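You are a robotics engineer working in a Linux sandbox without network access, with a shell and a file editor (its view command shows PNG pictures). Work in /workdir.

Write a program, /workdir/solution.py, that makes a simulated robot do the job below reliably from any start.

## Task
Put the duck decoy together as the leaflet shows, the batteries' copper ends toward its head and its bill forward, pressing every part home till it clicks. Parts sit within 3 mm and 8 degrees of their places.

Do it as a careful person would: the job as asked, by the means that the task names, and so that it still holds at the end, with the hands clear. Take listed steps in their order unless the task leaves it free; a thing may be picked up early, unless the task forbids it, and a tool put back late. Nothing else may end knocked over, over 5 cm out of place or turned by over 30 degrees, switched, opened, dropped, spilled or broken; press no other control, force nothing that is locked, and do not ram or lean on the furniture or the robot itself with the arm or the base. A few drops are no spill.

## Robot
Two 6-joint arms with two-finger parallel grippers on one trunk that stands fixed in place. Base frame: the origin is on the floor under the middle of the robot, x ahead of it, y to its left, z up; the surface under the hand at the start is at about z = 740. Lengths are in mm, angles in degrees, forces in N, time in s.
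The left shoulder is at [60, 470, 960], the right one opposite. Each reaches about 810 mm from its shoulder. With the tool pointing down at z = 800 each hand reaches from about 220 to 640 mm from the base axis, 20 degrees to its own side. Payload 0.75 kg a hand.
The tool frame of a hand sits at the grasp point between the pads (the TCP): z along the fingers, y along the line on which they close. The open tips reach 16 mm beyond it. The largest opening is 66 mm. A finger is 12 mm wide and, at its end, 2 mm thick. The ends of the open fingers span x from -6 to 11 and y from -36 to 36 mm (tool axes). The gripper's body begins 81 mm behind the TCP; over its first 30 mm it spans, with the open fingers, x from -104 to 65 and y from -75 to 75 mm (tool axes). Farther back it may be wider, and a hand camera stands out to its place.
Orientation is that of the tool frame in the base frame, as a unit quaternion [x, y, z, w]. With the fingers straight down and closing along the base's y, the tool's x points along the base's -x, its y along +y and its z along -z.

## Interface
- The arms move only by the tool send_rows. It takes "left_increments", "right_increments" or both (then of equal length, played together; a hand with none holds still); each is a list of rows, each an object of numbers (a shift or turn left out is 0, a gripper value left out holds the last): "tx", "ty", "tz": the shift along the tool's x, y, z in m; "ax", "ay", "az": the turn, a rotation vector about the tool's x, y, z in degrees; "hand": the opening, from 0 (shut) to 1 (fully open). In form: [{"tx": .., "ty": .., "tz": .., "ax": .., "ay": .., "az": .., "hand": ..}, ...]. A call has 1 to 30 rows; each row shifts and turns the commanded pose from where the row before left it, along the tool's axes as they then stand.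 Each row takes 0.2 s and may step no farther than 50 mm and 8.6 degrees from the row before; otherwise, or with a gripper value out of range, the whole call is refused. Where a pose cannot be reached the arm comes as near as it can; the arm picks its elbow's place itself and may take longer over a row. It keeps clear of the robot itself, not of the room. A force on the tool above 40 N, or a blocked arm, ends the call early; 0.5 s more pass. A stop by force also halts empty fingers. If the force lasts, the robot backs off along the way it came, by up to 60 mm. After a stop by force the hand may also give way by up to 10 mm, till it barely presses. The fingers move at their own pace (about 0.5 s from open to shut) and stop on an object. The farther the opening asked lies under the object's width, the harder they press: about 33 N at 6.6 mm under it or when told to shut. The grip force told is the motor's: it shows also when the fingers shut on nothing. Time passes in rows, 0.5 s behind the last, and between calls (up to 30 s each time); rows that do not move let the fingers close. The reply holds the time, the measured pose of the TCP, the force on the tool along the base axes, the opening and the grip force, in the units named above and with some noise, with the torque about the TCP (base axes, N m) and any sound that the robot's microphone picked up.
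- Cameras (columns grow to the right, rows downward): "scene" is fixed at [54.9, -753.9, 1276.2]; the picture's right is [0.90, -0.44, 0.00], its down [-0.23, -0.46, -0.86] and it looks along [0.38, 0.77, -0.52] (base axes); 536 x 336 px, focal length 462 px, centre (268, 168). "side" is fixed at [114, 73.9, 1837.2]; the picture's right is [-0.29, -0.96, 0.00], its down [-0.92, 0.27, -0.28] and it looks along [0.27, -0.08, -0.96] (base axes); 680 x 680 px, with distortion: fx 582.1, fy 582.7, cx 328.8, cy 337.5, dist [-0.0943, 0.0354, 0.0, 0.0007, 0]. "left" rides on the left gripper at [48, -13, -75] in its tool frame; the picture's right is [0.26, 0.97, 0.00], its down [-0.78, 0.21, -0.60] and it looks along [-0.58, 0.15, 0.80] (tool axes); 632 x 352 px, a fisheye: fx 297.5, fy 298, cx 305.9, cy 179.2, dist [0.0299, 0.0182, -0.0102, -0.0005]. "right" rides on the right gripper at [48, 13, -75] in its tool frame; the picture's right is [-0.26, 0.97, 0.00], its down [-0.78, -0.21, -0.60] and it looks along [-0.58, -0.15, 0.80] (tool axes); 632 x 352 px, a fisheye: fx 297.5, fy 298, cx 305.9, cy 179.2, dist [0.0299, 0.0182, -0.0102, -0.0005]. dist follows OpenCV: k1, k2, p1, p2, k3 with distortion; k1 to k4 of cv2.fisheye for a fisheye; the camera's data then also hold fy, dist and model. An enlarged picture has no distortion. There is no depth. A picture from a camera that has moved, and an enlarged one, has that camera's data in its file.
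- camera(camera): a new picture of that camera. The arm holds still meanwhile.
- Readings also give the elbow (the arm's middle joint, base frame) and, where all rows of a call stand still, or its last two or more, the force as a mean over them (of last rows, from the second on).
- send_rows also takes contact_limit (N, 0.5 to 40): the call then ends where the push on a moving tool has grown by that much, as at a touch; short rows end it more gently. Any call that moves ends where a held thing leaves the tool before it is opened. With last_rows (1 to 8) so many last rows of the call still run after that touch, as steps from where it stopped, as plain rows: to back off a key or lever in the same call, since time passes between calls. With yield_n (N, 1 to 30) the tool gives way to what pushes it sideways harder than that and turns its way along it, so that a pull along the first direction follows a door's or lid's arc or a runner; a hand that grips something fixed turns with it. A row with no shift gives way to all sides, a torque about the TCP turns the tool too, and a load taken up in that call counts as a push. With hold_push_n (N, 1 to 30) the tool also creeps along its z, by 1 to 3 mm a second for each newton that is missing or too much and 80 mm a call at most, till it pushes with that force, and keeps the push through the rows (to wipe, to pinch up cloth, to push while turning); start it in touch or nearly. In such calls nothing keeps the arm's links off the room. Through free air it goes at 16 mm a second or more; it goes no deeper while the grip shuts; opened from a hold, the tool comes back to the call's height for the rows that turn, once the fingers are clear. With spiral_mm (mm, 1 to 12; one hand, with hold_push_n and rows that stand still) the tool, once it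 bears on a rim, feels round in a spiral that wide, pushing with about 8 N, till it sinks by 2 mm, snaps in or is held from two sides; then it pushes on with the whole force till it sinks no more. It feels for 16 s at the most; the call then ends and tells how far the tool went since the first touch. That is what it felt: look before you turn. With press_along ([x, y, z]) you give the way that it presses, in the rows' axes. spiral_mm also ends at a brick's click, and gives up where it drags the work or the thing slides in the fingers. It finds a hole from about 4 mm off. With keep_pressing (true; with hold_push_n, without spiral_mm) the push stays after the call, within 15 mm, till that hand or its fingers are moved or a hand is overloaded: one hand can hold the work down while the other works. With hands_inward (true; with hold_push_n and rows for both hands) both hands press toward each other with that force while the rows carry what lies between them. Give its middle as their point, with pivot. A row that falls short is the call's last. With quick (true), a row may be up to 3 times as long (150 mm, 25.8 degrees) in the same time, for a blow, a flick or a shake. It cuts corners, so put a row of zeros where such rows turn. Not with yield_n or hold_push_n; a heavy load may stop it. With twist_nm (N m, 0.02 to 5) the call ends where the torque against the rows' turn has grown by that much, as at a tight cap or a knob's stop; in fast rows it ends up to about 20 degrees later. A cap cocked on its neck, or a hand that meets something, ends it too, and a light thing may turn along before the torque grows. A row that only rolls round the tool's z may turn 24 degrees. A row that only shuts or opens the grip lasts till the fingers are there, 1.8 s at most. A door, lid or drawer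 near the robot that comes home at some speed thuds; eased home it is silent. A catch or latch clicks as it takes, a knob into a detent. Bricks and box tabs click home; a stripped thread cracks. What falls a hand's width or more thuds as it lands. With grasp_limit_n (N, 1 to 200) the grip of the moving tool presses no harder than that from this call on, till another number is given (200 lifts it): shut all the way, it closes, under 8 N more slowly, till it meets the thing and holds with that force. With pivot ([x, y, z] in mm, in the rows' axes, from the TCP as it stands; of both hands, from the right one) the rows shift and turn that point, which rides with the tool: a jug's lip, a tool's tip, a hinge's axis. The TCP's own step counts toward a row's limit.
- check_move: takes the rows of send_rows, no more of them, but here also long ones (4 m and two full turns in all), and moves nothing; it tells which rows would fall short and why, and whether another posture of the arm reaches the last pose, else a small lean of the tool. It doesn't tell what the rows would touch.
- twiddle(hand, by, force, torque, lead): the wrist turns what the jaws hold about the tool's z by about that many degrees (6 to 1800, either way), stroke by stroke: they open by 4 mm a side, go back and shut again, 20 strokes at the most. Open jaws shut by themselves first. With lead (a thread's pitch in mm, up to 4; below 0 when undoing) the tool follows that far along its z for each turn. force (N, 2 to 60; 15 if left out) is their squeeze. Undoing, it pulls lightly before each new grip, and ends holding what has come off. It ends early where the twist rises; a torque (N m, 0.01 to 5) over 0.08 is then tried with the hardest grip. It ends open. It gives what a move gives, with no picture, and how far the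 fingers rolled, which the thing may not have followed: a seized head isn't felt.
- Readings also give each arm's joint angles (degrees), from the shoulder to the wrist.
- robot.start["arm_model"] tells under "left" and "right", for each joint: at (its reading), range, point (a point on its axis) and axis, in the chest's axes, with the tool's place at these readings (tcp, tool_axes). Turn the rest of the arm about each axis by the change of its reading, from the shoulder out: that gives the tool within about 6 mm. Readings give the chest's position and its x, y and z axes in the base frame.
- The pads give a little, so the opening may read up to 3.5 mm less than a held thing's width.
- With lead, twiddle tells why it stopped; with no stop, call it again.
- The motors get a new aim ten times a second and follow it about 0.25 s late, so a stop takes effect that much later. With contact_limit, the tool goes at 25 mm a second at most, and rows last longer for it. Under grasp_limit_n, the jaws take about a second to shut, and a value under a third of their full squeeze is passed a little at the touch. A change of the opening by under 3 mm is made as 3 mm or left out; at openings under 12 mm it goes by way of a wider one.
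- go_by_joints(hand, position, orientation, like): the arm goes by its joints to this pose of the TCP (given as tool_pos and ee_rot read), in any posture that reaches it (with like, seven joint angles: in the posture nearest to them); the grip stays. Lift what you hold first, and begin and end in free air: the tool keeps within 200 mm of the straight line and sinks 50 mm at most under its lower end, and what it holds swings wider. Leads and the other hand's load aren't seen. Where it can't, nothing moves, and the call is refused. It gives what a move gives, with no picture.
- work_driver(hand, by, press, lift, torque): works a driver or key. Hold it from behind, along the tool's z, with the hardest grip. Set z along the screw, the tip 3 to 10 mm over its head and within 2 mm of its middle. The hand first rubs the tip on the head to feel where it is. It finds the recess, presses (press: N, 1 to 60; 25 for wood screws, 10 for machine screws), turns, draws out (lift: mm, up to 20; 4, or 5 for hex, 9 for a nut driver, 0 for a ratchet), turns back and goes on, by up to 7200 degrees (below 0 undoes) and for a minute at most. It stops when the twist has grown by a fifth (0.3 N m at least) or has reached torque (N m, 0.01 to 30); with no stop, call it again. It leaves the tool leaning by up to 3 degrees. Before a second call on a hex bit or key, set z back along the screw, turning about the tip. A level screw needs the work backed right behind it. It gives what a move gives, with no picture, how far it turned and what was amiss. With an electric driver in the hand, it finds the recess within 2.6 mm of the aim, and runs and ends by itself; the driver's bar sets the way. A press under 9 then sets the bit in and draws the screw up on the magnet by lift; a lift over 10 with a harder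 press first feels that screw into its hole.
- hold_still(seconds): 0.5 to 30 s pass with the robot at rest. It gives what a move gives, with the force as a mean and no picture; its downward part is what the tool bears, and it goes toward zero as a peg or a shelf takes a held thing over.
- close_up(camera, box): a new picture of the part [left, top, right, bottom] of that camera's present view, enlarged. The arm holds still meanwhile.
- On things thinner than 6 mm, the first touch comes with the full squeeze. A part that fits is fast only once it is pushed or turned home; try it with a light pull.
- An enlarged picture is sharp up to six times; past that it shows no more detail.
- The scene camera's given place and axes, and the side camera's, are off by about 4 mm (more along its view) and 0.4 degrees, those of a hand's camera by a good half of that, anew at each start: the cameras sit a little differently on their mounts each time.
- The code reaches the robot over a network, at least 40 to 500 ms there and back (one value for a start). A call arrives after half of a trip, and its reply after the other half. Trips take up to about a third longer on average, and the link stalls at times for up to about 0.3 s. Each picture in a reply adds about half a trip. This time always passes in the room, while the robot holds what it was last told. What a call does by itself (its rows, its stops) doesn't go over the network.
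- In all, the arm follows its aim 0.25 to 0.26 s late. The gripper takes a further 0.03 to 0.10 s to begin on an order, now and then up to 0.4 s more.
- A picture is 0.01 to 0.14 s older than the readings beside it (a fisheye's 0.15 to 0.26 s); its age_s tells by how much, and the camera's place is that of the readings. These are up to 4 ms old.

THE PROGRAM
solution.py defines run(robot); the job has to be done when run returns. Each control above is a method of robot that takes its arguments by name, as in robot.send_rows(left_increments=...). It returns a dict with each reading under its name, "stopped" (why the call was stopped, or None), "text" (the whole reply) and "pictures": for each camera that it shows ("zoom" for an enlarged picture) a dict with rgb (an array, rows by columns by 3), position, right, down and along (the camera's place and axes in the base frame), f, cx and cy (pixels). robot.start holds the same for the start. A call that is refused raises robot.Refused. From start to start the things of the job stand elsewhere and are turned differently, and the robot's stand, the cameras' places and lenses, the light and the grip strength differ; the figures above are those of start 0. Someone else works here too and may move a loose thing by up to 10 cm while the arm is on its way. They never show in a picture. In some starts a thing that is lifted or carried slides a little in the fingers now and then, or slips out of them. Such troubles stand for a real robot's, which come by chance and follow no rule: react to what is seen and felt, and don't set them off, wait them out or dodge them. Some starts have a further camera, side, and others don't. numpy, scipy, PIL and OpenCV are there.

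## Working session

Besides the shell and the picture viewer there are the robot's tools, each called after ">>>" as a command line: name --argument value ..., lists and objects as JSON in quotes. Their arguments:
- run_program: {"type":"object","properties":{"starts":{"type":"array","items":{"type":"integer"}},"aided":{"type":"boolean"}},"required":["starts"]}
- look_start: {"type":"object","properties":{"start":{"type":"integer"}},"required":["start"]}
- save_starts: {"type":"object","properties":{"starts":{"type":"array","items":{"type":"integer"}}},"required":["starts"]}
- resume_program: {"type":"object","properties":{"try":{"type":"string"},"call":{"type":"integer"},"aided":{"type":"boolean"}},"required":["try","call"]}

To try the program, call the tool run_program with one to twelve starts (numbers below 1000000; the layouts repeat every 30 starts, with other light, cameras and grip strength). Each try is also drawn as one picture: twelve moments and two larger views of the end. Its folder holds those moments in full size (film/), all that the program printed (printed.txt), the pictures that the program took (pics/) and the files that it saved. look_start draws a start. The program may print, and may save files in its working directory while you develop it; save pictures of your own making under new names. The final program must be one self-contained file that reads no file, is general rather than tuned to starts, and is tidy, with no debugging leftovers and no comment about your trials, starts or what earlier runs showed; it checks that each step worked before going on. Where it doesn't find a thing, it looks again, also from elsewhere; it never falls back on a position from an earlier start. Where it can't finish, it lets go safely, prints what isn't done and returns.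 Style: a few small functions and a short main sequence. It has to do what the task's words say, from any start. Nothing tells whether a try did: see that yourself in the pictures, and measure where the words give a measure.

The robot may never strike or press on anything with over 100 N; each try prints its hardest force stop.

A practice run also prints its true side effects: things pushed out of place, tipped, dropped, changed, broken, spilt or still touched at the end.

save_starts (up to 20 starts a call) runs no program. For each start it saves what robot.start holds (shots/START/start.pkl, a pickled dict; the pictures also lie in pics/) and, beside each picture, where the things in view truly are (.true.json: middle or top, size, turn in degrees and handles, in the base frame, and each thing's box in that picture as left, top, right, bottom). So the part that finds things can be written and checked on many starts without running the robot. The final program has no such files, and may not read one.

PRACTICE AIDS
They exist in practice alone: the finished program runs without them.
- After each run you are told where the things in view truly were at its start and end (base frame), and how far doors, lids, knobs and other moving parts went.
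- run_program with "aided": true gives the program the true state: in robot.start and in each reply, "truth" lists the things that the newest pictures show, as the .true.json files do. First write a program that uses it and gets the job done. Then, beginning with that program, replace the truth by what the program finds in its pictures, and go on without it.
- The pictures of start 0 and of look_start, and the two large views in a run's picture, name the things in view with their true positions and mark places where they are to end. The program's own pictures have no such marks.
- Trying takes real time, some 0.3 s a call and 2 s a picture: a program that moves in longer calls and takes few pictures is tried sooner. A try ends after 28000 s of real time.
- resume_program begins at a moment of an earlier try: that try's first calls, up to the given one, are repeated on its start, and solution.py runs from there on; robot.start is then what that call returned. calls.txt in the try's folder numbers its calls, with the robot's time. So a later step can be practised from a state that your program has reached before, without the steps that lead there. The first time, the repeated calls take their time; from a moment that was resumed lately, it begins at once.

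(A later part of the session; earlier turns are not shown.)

```bash
cd /workdir; python3 w/sm.py 029; wc -l src/*.py
```

```text
029_start2  | s0:101 TR50 HL26 I poke [166 battery has not clicked] TL26 [174 left arm : force on tool passed its li] HR50 w8.5/50@185 [187 fingers missed battery] I poke [214 battery is not as it was seen before] TL26 I snap>14  | s1:246 TL26 I snap>8  | s2:280 TL26 HR25 HL26 I poke snap>14  | s3:354 TL12 I f snap>14  | s4:383 TR15 HL35 [403 left arm cannot go straight on from he] HL41 I f poke snap>14  | s5:457 TL15 I f snap>14  | s6:491 TR15 HL4 HR15 I f snap>20  | calls 561 real 1028 s robot 1234.6
029_start5  | s0:95 TR26 I snap>  | s1:125 TR26 I snap>8  | s2:155 TL25 HR26 I snap>8  | s3:200 TL47 I poke snap>8  | s4:241 TR15 HL35 I poke snap>20  | s5:305 TL15 I f snap>8  | s6:337 TR15 HL4 HR15 I f snap>8  | calls 405 real 780 s robot 875.3
029_start8  | s0:89 TR26 I snap>14  | s1:121 TR26 HL26 HR26 I poke snap>20  | s2:193 TL25 HR26 I snap>8  | s3:240 TL47 I f poke [277 hatch is not as it was seen before] TR12 I snap>14  | s4:304 TL35 [310 head is no longer where it was] V313 TL35 I f poke snap>20  | s5:359 TL15 I snap>14  | s6:390 TR15 HL4 HR15 I snap>20  | calls 459 real 856 s robot 994.3
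029_start9  | s0:95 TR50 HL26 I snap>8  | s1:148 TR50 HL26 I snap>8  | s2:196 TL26 HR14 HL26 HR25 [244 receiver is not as it was seen before] I [254 receiver has slid in fingers] HR14 [261 receiver is not as it was seen before] HR14 HL26 I [308 receiver caught on its way in] HR25 [317 receiver is not as it was seen before] I [328 receiver has slid in fingers] HR14 [335 receiver is not as it was seen before] I f [350 receiver caught on its way in] I poke [382 receiver has not clicked] TL26 [386 receiver is not as it was seen before] TL26 HR25 [404 receiver is not as it was seen before] I f poke [439 receiver has not clicked] TL26 [443 receiver is not as it was seen before] TL26 HR25 w16.8/25@463 [465 fingers missed receiver] HR25 [482 right arm : held thing left tool; comm] HR25 [491 receiver is not as it was seen before] HR14 [496 receiver has slid in fingers] [496 receiver does not go home] thud None497  | calls 500 real 995 s robot 1184.5
029_start10  | s0:91 TR26 [99 right arm : held thing left tool; comm] V104 TR50 HL26 I snap>  | s1:158 TR50 HL26 I snap>14  | s2:211 TL26 HR25 HL26 I poke snap>8  | s3:286 TL47 [290 hatch is no longer where it was] V293 TL47 I snap>14  | s4:325 TR35 HL41 I poke snap>14  | s5:391 TL15 I snap>14  | s6:419 TR15 HL4 HR15 I snap>14  | calls 493 real 925 s robot 1119.2
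029_start12  | s0:102 TR50 HL26 I poke snap>20  | s1:164 TL26 I snap>8  | s2:196 TL26 HR14 HL26 I f poke snap>14  | s3:273 TL47 I f snap>14  | s4:305 TR35 HL41 I poke snap>14  | s5:369 TL15 I snap>20 f  | s6:393 TR15 HL4 [412 wing is not as it was seen before] HL4 HR15 I snap>14  | calls 474 real 929 s robot 1097.0
029_start15  | s0:110 TR26 I snap>14  | s1:145 TR26 I snap>14  | s2:178 TL25 HR26 I f poke snap>14  | s3:234 TL47 I poke snap>14  | s4:283 TR35 I [296 head has slid in fingers] HL15 HR41 I poke snap>20  | s5:361 TR15 I snap>20  | s6:386 TR15 HL4 HR15 I snap>14  | calls 457 real 919 s robot 1138.0
029_start28  | s0:99 TL26 [103 battery is not as it was seen before] TL26 HR26 HL26 I poke [180 battery has not clicked] TL26 I snap>14  | s1:211 TR50 HL26 I [248 battery has slid in fingers] HR50 HL26 I snap>14  | s2:305 TL26 HR25 HL26 I snap>20 f  | s3:364 TL47 I f poke [394 hatch is not as it was seen before] TL12 I snap>14  | s4:421 TL35 I poke snap>20  | s5:462 TL15 I snap>20  | s6:486 TL15 HR4 HL15 I f snap>20  | calls 548 real 1053 s robot 1352.7
  166 src/a_geometry.py
  149 src/b_vision.py
  108 src/c_models.py
  194 src/d_arm.py
   61 src/dev.py
  159 src/e_bench.py
   74 src/f_parts.py
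  126 src/g_plan.py
  111 src/h_find.py
  272 src/i_handle.py
   54 src/j_main.py
    1 src/state.py
   25 src/x1.py
   10 src/x2.py
   13 src/x3.py
   14 src/x4.py
    7 src/x5.py
   73 src/xlib.py
 1617 total
```

```bash
cd /workdir/src; cat a_geometry.py b_vision.py c_models.py
```

```text
"""Assembles the duck decoy: batteries, receiver, hatch, head and wings, in the leaflet's order.

Lengths are in mm and angles in degrees. A pose is a 4 x 4 matrix, in the base frame unless it says otherwise.
"""
import re
from collections import namedtuple
from contextlib import suppress
from functools import lru_cache
from itertools import product
from operator import attrgetter

import cv2
import numpy as np
from scipy.linalg import eigvalsh
from scipy.ndimage import gaussian_filter, gaussian_filter1d
from scipy.optimize import least_squares
from scipy.sparse.csgraph import csgraph_from_dense, dijkstra
from scipy.spatial import ConvexHull
from scipy.spatial.transform import Rotation


class Trouble(Exception):
    """A step did not work, and may be tried again."""


class GiveUp(Exception):
    """The job cannot go on."""


# ---------------------------------------------------------------- poses

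UP = np.array([0, 0, 1.])


def pose(R=np.eye(3), p=(0, 0, 0)):
    T = np.eye(4)
    T[:3, :3], T[:3, 3] = R, p
    return T


def shift(x=0., y=0., z=0.):
    return pose(p=(x, y, z))


def turn(x=0., y=0., z=0.):
    return pose(cv2.Rodrigues(np.radians([x, y, z], dtype=float))[0])


def inv(T):
    return pose(T[:3, :3].T, -T[:3, :3].T @ T[:3, 3])


def carry(T, points):
    return np.asarray(points, float) @ T[:3, :3].T + T[:3, 3]


def unit(v):
    return v / np.maximum(np.linalg.norm(v, axis=-1, keepdims=True), 1e-9)


def nudge(T, d):
    """T shifted by d[:3] and turned about its own origin by d[3:], both along the outer axes."""
    return pose(turn(*d[3:])[:3, :3] @ T[:3, :3], T[:3, 3] + d[:3])


def gap(A, B):
    """The nudge that takes B to A."""
    return np.r_[A[:3, 3] - B[:3, 3], np.degrees(Rotation.from_matrix(A[:3, :3] @ B[:3, :3].T).as_rotvec())]


def apart(A, B):
    """Distance and angle between two poses."""
    return np.linalg.norm(gap(A, B).reshape(2, 3), axis=1)


# ---------------------------------------------------------------- shapes

def box(x, y, z):
    return np.array(list(product(x, y, z)), float)


def rect(x, y, z):
    return box(x, y, [z])[[0, 2, 3, 1]]


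def ring(axis, centre, a, b=None, n=28):
    """A circle or ellipse round the axis 0, 1 or 2."""
    t = np.linspace(0, 2 * np.pi, n, endpoint=False)
    return np.roll(np.c_[a * np.cos(t), (b or a) * np.sin(t), 0 * t], axis + 1, axis=1) + centre


def rod(axis, centre, ends, radius):
    return np.vstack([ring(axis, centre + np.eye(3)[axis] * end, radius) for end in ends])


class Solid:
    """A convex body. With a tint, its outline is looked for in pictures."""

    def __init__(self, points, tint=None):
        hull = ConvexHull(points)
        self.points, self.faces, self.tint = hull.points[hull.vertices], hull.points[hull.simplices], tint
        self.planes = np.unique(hull.equations.round(4), axis=0)
        self.low, self.high = hull.min_bound, hull.max_bound

    def hides(self, eye, points, slack):
        a = self.planes[:, :3] @ eye + self.planes[:, 3] + slack
        b = (points - eye) @ self.planes[:, :3].T
        t = -a / np.where(np.abs(b) < 1e-9, 1e-9, b)
        return np.where(b < 0, t, 0).max(1) < np.minimum(np.where(b >= 0, t, 1).min(1), 1)

    def distance(self, points, limit):
        near = points[np.all((points > self.low - limit) & (points < self.high + limit), axis=1)]
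        return (near @ self.planes[:, :3].T + self.planes[:, 3]).max(1).min(initial=limit)


class Shape:
    """Convex solids and, for the cameras, closed lines (points, tint) on them."""

    def __init__(self, solids, lines=()):
        self.solids, self.lines = solids, list(lines)
        self.points = np.vstack([s.points for s in solids])
        self.middle = (self.points.min(0) + self.points.max(0)) / 2
        self.radius = np.linalg.norm(self.points - self.middle, axis=1).max()

    @lru_cache(None)
    def skin(self, spacing=9.):
        """Points all over the surface."""
        found = []
        for face in np.vstack([s.faces for s in self.solids]):
            n = int(np.linalg.norm(face - np.roll(face, 1, 0), axis=1).max() / spacing * 1.5) + 1
            found.append(np.array([(i, j, n - i - j) for i in range(n + 1) for j in range(n + 1 - i)]) @ face / n)
        found = np.vstack(found)
        found = found[np.argsort(-np.linalg.norm(found - self.middle, axis=1))]
        return found[np.unique(np.floor(found / spacing), axis=0, return_index=True)[1]]

    def distance(self, T, points, limit):
        """How near the points come to the shape at pose T, up to limit; below 0 is inside."""
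        points = carry(inv(T), points)
        points = points[np.linalg.norm(points - self.middle, axis=1) < self.radius + limit]
        return min(s.distance(points, limit) for s in self.solids) if len(points) else limit

    def hides(self, T, eye, points, slack=.3):
        eye, points = carry(inv(T), eye), carry(inv(T), points)
        return np.any([s.hides(eye, points, slack) for s in self.solids], axis=0)

    def edges(self, view, T, spacing=5.):
        """Visible edge points (shape's frame), with their outward normals in the picture and their tints."""
        lines, found = list(self.lines), []
        for s in self.solids:
            if s.tint:
                outline = cv2.convexHull(np.float32(view.pixels(carry(T, s.points))), returnPoints=False)
                lines.append((s.points[outline[:, 0]], s.tint))
        for P, tint in lines:
            P = np.vstack([P, P[:1]])
            u = view.pixels(carry(T, P))
            step = np.diff(u, axis=0)
            sense = np.sign(np.sum(u[:-1, 0] * step[:, 1] - u[:-1, 1] * step[:, 0]))
            run = np.r_[0, np.cumsum(np.minimum(np.linalg.norm(step, axis=1), 900))]
            at = np.arange(spacing / 2, run[-1], spacing)
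            k = np.searchsorted(run, at) - 1
            X = P[k] + (P[k + 1] - P[k]) * ((at - run[k]) / (run[k + 1] - run[k]))[:, None]
            found.append(np.c_[X, unit(step[k])[:, ::-1] * [sense, -sense], np.tile(tint, (len(k), 1))])
        found = np.vstack(found)
        found = found[view.shows(carry(T, found[:, :3]))]
        found = found[~self.hides(T, view.eye, carry(T, found[:, :3]))]
        return found[:, :3], found[:, 3:5], found[:, 5:]


# ---------------------------------------------------------------- seeing

def camera_pose(picture):
    u, _, v = np.linalg.svd(np.c_[picture["right"], picture["down"], picture["along"]])
    return pose(u @ v, picture["position"])


class View:
    """An enlarged picture of a hand's camera, with the things that may cover others in it."""

    def __init__(self, picture, arm, covers=()):
        self.arm, self.read, self.covers = arm, arm.read, list(covers)
        self.f, self.centre = picture["f"], np.array([picture["cx"], picture["cy"]]) - .5
        self.image, self.fingers = np.sqrt(np.float32(picture["rgb"]) + 10), finger_shape(round(arm.width))
        self.place()

    def poses(self, error):
        """True poses of the tool and the camera, given the arm's errors."""
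        tool = self.arm.forward(self.read + error[:6])
        return tool, tool @ nudge(self.arm.mount, error[6:])

    def place(self, correction=np.eye(4)):
        self.tool, self.camera = correction @ self.poses(self.arm.error)
        self.eye, self.inward = self.camera[:3, 3], inv(self.camera)

    def pixels(self, points):
        X = carry(self.inward, points)
        return X[..., :2] / np.maximum(X[..., 2:], 5) * self.f + self.centre

    def rays(self, pixels):
        xy = (np.asarray(pixels) - self.centre) / self.f
        return unit(np.concatenate([xy, np.ones_like(xy[..., :1])], axis=-1)) @ self.camera[:3, :3].T

    def shows(self, points):
        u = self.pixels(points)
        seen = np.all((u > 3) & (u < np.array(self.image.shape[1::-1]) - 4), axis=1)
        for shape, T in self.covers + [(self.fingers, self.tool)]:
            seen[seen] = ~shape.hides(T, self.eye, points[seen], -1.)
        return seen & (carry(self.inward, points)[:, 2] > 15)

    def crossings(self, u, normal, tint, reach):
        """Places and strengths of the colour steps met within reach pixels along each normal."""
        t = np.arange(-reach - 4, reach + 5)[:, None]
        strips = [np.float32(u[:, None] + s * normal[:, None, ::-1] * [1, -1] + t * normal[:, None])
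                  for s in (-1.5, 0, 1.5)]
        colour = np.mean([cv2.remap(self.image, m, None, cv2.INTER_LINEAR, None, cv2.BORDER_REPLICATE)
                          for m in strips], axis=0)
        fall = -gaussian_filter1d(colour, 1., axis=1, order=1)[:, 3:-3]
        fall = (fall * tint[:, None]).sum(2) + np.linalg.norm(fall, axis=2) * (1 - np.linalg.norm(tint, axis=1))[:, None]
        a, b, c = fall[:, :-2], fall[:, 1:-1], fall[:, 2:]
        peak = (b > a) & (b >= c) & (b > .06)
        at = np.arange(-reach, reach + 1) + np.where(peak, .5 * (a - c) / np.minimum(a - 2 * b + c, -1e-6), 0)
        return at, np.where(peak, b / (np.abs(b) + .25), 0)


class Match(namedtuple("Match", "pose share least count", defaults=(0., 0., 0))):
    """A fitted pose, the share of its edge points that show (least: in the worst direction), and their number."""
    score = property(lambda self: (self.share - .5) * self.count)


def fit(shape, views, guess, spread, reaches=(16, 8, 4, 3), axes=np.eye(3)):
    """Draws the shape's edges onto those in the views.

    spread says how far the guess may be off, in mm along and degrees about the axes.
    """
    T, scaled = guess, np.kron(np.eye(2), axes) / spread
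    prior = scaled @ scaled.T
    for reach in reaches:
        rows = []
        for view in views:
            X, normal, tint = shape.edges(view, T)
            if len(X):
                u = view.pixels(carry(T, X))
                slope = [((view.pixels(carry(nudge(T, d), X)) - u) * normal).sum(1) * 100 for d in np.eye(6) / 100]
                grain = np.maximum(1, view.f / np.linalg.norm(carry(T, X) - view.eye, axis=1) / 4)[:, None]
                at, strength = view.crossings(u, normal, tint, 2 * reach + 2)
                rows.append((np.transpose(slope) / grain, at / grain, strength, normal))
        if not rows:
            return Match(guess)
        J, at, strength, normal = (np.vstack(column) for column in zip(*rows))
        step, each = np.zeros(6), np.arange(len(J))
        for blur in np.geomspace(reach * .7, max(.9, reach * .2), 6):
            likely = strength * np.exp(-.5 * ((at - (J @ step)[:, None]) / blur) ** 2)
            weight, aim = likely.max(1) / max(blur, 1.5) ** 2, at[each, likely.argmax(1)]
            step = np.linalg.solve(J.T @ (J * weight[:, None]) + prior, J.T @ (weight * aim) - prior @ gap(T, guess))
        T = nudge(T, step)
    met = likely.max(1) > .15
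    shares = eigvalsh(normal[met].T @ normal[met], normal.T @ normal + np.eye(2))
    return Match(T, met.mean(), shares[0], len(J))


def best_fit(shape, views, guesses, *how):
    return max((fit(shape, views, T, *how) for T in guesses), key=lambda m: m.score, default=Match(None))


def search(shape, view, guesses, radius, keep=3, level=False):
    """Slides each guess over the picture by up to radius mm; gives the poses that match best.

    They are swung about the camera, or with level shifted at their height.
    """
    if not guesses:
        return []
    scale = view.f / np.linalg.norm(carry(guesses[len(guesses) // 2], shape.middle) - view.eye)
    coarse = int(np.clip(shape.radius * scale / 12, 2, 6))
    blur, n, found = max(1., coarse * .35), int(radius * scale / coarse) + 1, []
    smooth = cv2.GaussianBlur(view.image, (0, 0), blur)
    gx, gy = (cv2.Sobel(smooth, -1, *d, scale=blur / 8) for d in ((1, 0), (0, 1)))
    energy = np.sum(gx * gx + gy * gy, axis=2) + .03

    @lru_cache(None)
    def response(sector, tint):
        fall = -cv2.addWeighted(gx, np.cos(sector * np.pi / 8), gy, np.sin(sector * np.pi / 8), 0)
        along = np.linalg.norm(fall, axis=2)
        along = np.clip(3 * fall @ np.float32(tint), 0, along) if any(tint) else along
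        match = cv2.dilate((along ** 2 / energy) ** 2, np.ones((coarse + 1, coarse + 1)))[::coarse, ::coarse]
        return np.pad(match - match.mean(), n + 1)

    for T in guesses:
        X, normal, tint = shape.edges(view, T, 2. * coarse)
        if len(X) >= 8:
            cells = np.rint(view.pixels(carry(T, X)) / coarse).astype(int) + 1
            sectors = np.rint(np.arctan2(normal[:, 1], normal[:, 0]) * 8 / np.pi).astype(int) % 16
            score = sum(response(s, tuple(t))[y:y + 2 * n + 1, x:x + 2 * n + 1]
                        for (x, y), s, t in zip(cells, sectors, tint)) / len(X)
            slide = (np.array(np.unravel_index(score.argmax(), score.shape)[::-1]) - n) * coarse
            middle = carry(T, shape.middle)
            was, now = view.rays(view.pixels(middle) + [[0, 0], slide])
            swing = shift(*view.eye) @ turn(*np.degrees(np.cross(was, now))) @ shift(*-view.eye)
            move = shift(*(now / now[2] - was / was[2]) * (middle - view.eye)[2]) if level else swing
            found.append((score.max(), move @ T))
    return [T for _, T in sorted(found, key=lambda f: -f[0])[:keep]]


def better(match, other):
    """The other match if it is clearly better."""
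    return other if other.share > .6 and other.score > match.score + max(10, .08 * match.count) else match


def widen(shape, views, T, match):
    """The match found near T; if that is poor, one that is turned and shifted well away from T may replace it."""
    if match.share > .8:
        return match
    scatter, middle = np.random.default_rng(0).normal(0, [4, 4, 4, 15, 15, 15], (120, 6)), shift(*shape.middle)
    guesses = search(shape, views[0], [nudge(T @ middle, d) @ inv(middle) for d in scatter], 20, 8)
    other = best_fit(shape, views, guesses, [5, 5, 5, 10, 10, 10], (16, 12, 8, 4, 3))
    print('   wide', other.count and gap(other.pose, T), '%.2f' % other.share, other.count, better(match, other) is other)  #dev
    return better(match, other) if other.share > .7 else match


# ---------------------------------------------------------------- what the things look like

# A tint is the change of colour from outside an edge to inside it; the shorter it is, the more any change counts.
LIGHT, DARK, RED, ANY = (.58, .58, .58), (-.58, -.58, -.58), (.8, -.5, -.3), (0, 0, 0)
COPPER, YELLOW, GREEN, BLUE = (.8, -.2, -.6), (.45, .35, -.8), (-.75, .65, .1), (-.6, -.6, .5)
PAPER, GLOSSY_GREEN = (-.6, -.1, .8), (-.45, .39, .06)
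RIM, TABLE = 866, -126  # the height of the bay's rim over the floor, and the table's top in the duck's frame


@lru_cache(None)
def finger_shape(width):
    """The fingers at this opening, in the tool frame."""
    w = width / 2
    finger = np.vstack([rect((-2.8, 7.4), (w, w + 1), 16), rect((-16.7, 15.8), (w + 3, w + 19.4), -25),
                        rect((-26, 28), (w + 3, w + 27), -50), rect((-26, 28), (w + 3, w + 27), -70)])
    return Shape([Solid(finger), Solid(finger * [1, -1, 1])])


@lru_cache(None)
def hand_shape(width):
    """The fingers with their rail, the cameras and the wrist."""
    return Shape(finger_shape(width).solids + [Solid(box(*sides)) for sides in (
        ((-20, 20), (-75, 75), (-92, -70)), ((52, 65), (-26, 26), (-95, -78)),
        ((-110, -45), (-25, 25), (-130, -84)), ((-38, 25), (-28, 28), (-230, -92)))])


@lru_cache(None)
def hand_points(width):
    """Points on the hand, close together on the fingers' ends."""
    fine, fingers = finger_shape(width).skin(4.), finger_shape(width).skin(7.)
    return np.vstack([fine[fine[:, 2] > -28], fingers[fingers[:, 2] <= -28], hand_shape(width).skin(14.)])


FOREARM = Shape([Solid(rod(2, (0, 0, 0), (-20, 320), 44))])


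def duck_shape():
    """The body, from the middle of the bay's rim, x toward the breast."""
    ribs = [(-156, 4, -6, -14), (-120, 32, -5, -45), (-74, 51, -4, -80), (-30, 59, -4, -92), (30, 61, -4, -96),
            (74, 56, -4, -93), (110, 43, -8, -84), (135, 24, -20, -68), (146, 4, -38, -48)]
    hull = np.vstack([ring(0, (x, 0, (top + low) / 2), wide, (top - low) / 2, 12) for x, wide, top, low in ribs])
    x, y = hull[:, 0], hull[:, 1]
    flank = np.vstack([hull[(abs(x) <= 74) & (y > 31)], box((-74, 74), (31, 34), (-80, 0))])
    solids = [Solid(flank), Solid(flank * [1, -1, 1]), Solid(hull[x <= -74]), Solid(hull[x >= 74]),
              Solid(box((71, 74), (-34, 34), (-35, 0))), Solid(box((-74, -71), (-34, 34), (-35, 0))),
              Solid(box((-74, 74), (-34, 34), (-90, -36))), Solid(rod(2, (107, 0, 0), (-20, 1.4), 18.2)),
              Solid(box((-62, 92), (-52, 52), (TABLE, TABLE + 6)))]
    for side in (1, -1):
        solids += [Solid(rod(1, (37.2, 0, -41.8), (side * 56, side * 71.8), 9.9), DARK),
                   Solid(rod(1, (37.2, 0, -41.8), (side * 71, side * 88.8), 3.9), ANY)]
    lines = [(rect((-71, 71), (-31, 31), 0), DARK), (ring(2, (107, 0, 1.8), 11.3), DARK),
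             (ring(2, (107, 0, 1.8), 18.5), ANY), (rect((66.3, 70.3), (-9, 9), -7), LIGHT),
             (rect((-41.9, -37.9), (-9, 9), -7), LIGHT), (rect((-66.7, -46.9), (-15.9, 15.9), -23.6), LIGHT),
             (rect((-19, -4.6), (19.8, 22.6), -33.3), LIGHT), (rect((-27.6, 3.9), (-5.7, 5.7), -30), LIGHT),
             (rect((24.3, 55.9), (-5.7, 5.7), -30), LIGHT), (rect((47.8, 62.2), (19.8, 22.6), -33.3), RED),
             (rect((53.6, 56.4), (14, 28.4), -33.3), RED)]
    lines += [(rect((-58, -55.6), (y - .8, y + .8), -33.1), LIGHT) for y in (-7.5, -2.5, 2.5, 7.5)]
    return Shape(solids, lines)


def head_shape():
    """From the middle of the collar's underside, x toward the bill."""
    ball = np.vstack([ring(0, (np.sin(a), 0, 0), np.cos(a), n=24) for a in np.radians(range(-84, 85, 12))])
    bill = [ring(0, (26, 0, 39.4), 12.3, 11.1), ring(0, (70.8, 0, 28.1), 4.4, 3.9), ring(0, (73.8, 0, 27.6), 2.1)]
    return Shape([Solid(ball * [31.1, 20.6, 22.6] + [6.4, 0, 40.2], GLOSSY_GREEN), Solid(np.vstack(bill), YELLOW),
                  Solid(np.r_[ring(2, (0, 0, 5), 17.5), ring(2, (0, 0, 32), 14.1)], GLOSSY_GREEN),
                  Solid(rod(2, (0, 0, 0), (0, 5), 18.3), LIGHT),
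                  Solid(np.r_[rod(2, (0, 0, 0), (-14, 0), 10.9), ring(2, (0, 0, -16), 8.9)], DARK)],
                 [(ring(1, (18, y, 47), 3), DARK) for y in (-18.2, 18.2)])


def hatch_shape():
    """From the middle of the plate's underside."""
    chevron = np.array([(-.8, 28, 3.7), (8.1, 0, 3.7), (-.8, -28, 3.7), (.8, -28, 3.7), (9.7, 0, 3.7), (.8, 28, 3.7)])
    return Shape([Solid(box((-75, 75), (-35, 35), (0, 2.9))), Solid(box((-70, 70), (-30, 30), (-7, 0))),
                  Solid(box((-23.5, 23.5), (-6, 6), (3, 18)))],
                 [(rect((-75, 75), (-35, 35), 3), ANY), (rect((-23.4, 23.4), (-5.7, 5.7), 18.2), ANY),
                  (rect((-70, 70), (-30, 30), -7), ANY), (rect((-68, 68), (-28, 28), -7), DARK)]
                 + [((chevron + [x, 0, 0]) * [end, 1, 1], DARK) for x in (28, 42, 56) for end in (1, -1)])


def wing_shape():
    """From the hub's mouth, y toward the tip, z out of the brown side."""
    outline = [(8.4, 34), (29.4, 47), (40.4, 73), (41.4, 119), (35.4, 166), (21.4, 199), (7.4, 215), (-.6, 219),
               (-8.6, 217), (-14.6, 211), (-29.6, 184), (-39.6, 145), (-42.6, 95), (-36.6, 58), (-8.6, 34)]
    return Shape([Solid(np.r_[rod(1, (0, 0, 0), (0, 42.4), 7.8), ring(1, (0, 52, 0), 3)], DARK),
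                  Solid([(x, y, z) for x, y in outline for z in (-1.7, 1.5)], ANY)],
                 [(rect((-37.3, -8.8), (58.7, 115.7), 1.7), BLUE)])


DUCK, HEAD, HATCH, WING = duck_shape(), head_shape(), hatch_shape(), wing_shape()
BATTERY = Shape([Solid(np.r_[rod(0, (0, 0, 0), (-24.4, 7), 12.9), ring(0, (-25, 0, 0), 12.3)], DARK),
                 Solid(np.r_[rod(0, (0, 0, 0), (7, 22.9), 12.9), ring(0, (23.5, 0, 0), 12.3)], COPPER)],
                [(ring(0, (-25.1, 0, 0), 10), LIGHT), (ring(0, (24.8, 0, 0), 3.5), ANY)])
RECEIVER = Shape([Solid(box((-6.8, 6.8), (-12.8, 12.8), (-12, 12)), YELLOW)], [(rect((-4, 4), (-9, 9), 12.5), DARK)])
LEAFLET = Shape([Solid(np.r_[rect((0, 193), (-210, 210), 0), rect((135, 139), (-210, 210), 265)])],
                [(np.array([(0, -210, 1), (0, 210, 1), (135, 210, 265), (135, -210, 265)]) + [-.5, 0, .3], PAPER)])
# To keep clear of, in the duck's frame: the receiver's socket, the block, the wings' pads, the wall, the neighbours.
FIXTURES = Shape([Solid(box((115, 164), (-153, -104), (TABLE, TABLE + 22))),
                  Solid(box((420, 450), (-2000, 2000), (TABLE, 600)))]
                 + [Solid(box(x, np.multiply(y, side), z)) for side in (1, -1) for x, y, z in (
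                     ((-66.7, -46.9), (13.4, 15.9), (-36, -23.6)), ((-141, -71), (198, 305), (TABLE, TABLE + 17)),
                     ((-400, 450), (495, 2000), (TABLE, TABLE + 50)), ((145, 450), (600, 2000), (TABLE, 145)))])
# The robot's own stand, in the base frame.
STAND = Shape([Solid(box((-400, 185), (-640, 640), (700, 838)))]
              + [Solid(rod(2, (60, y, 0), (838, 1000), 85)) for y in (-470, 470)])
```

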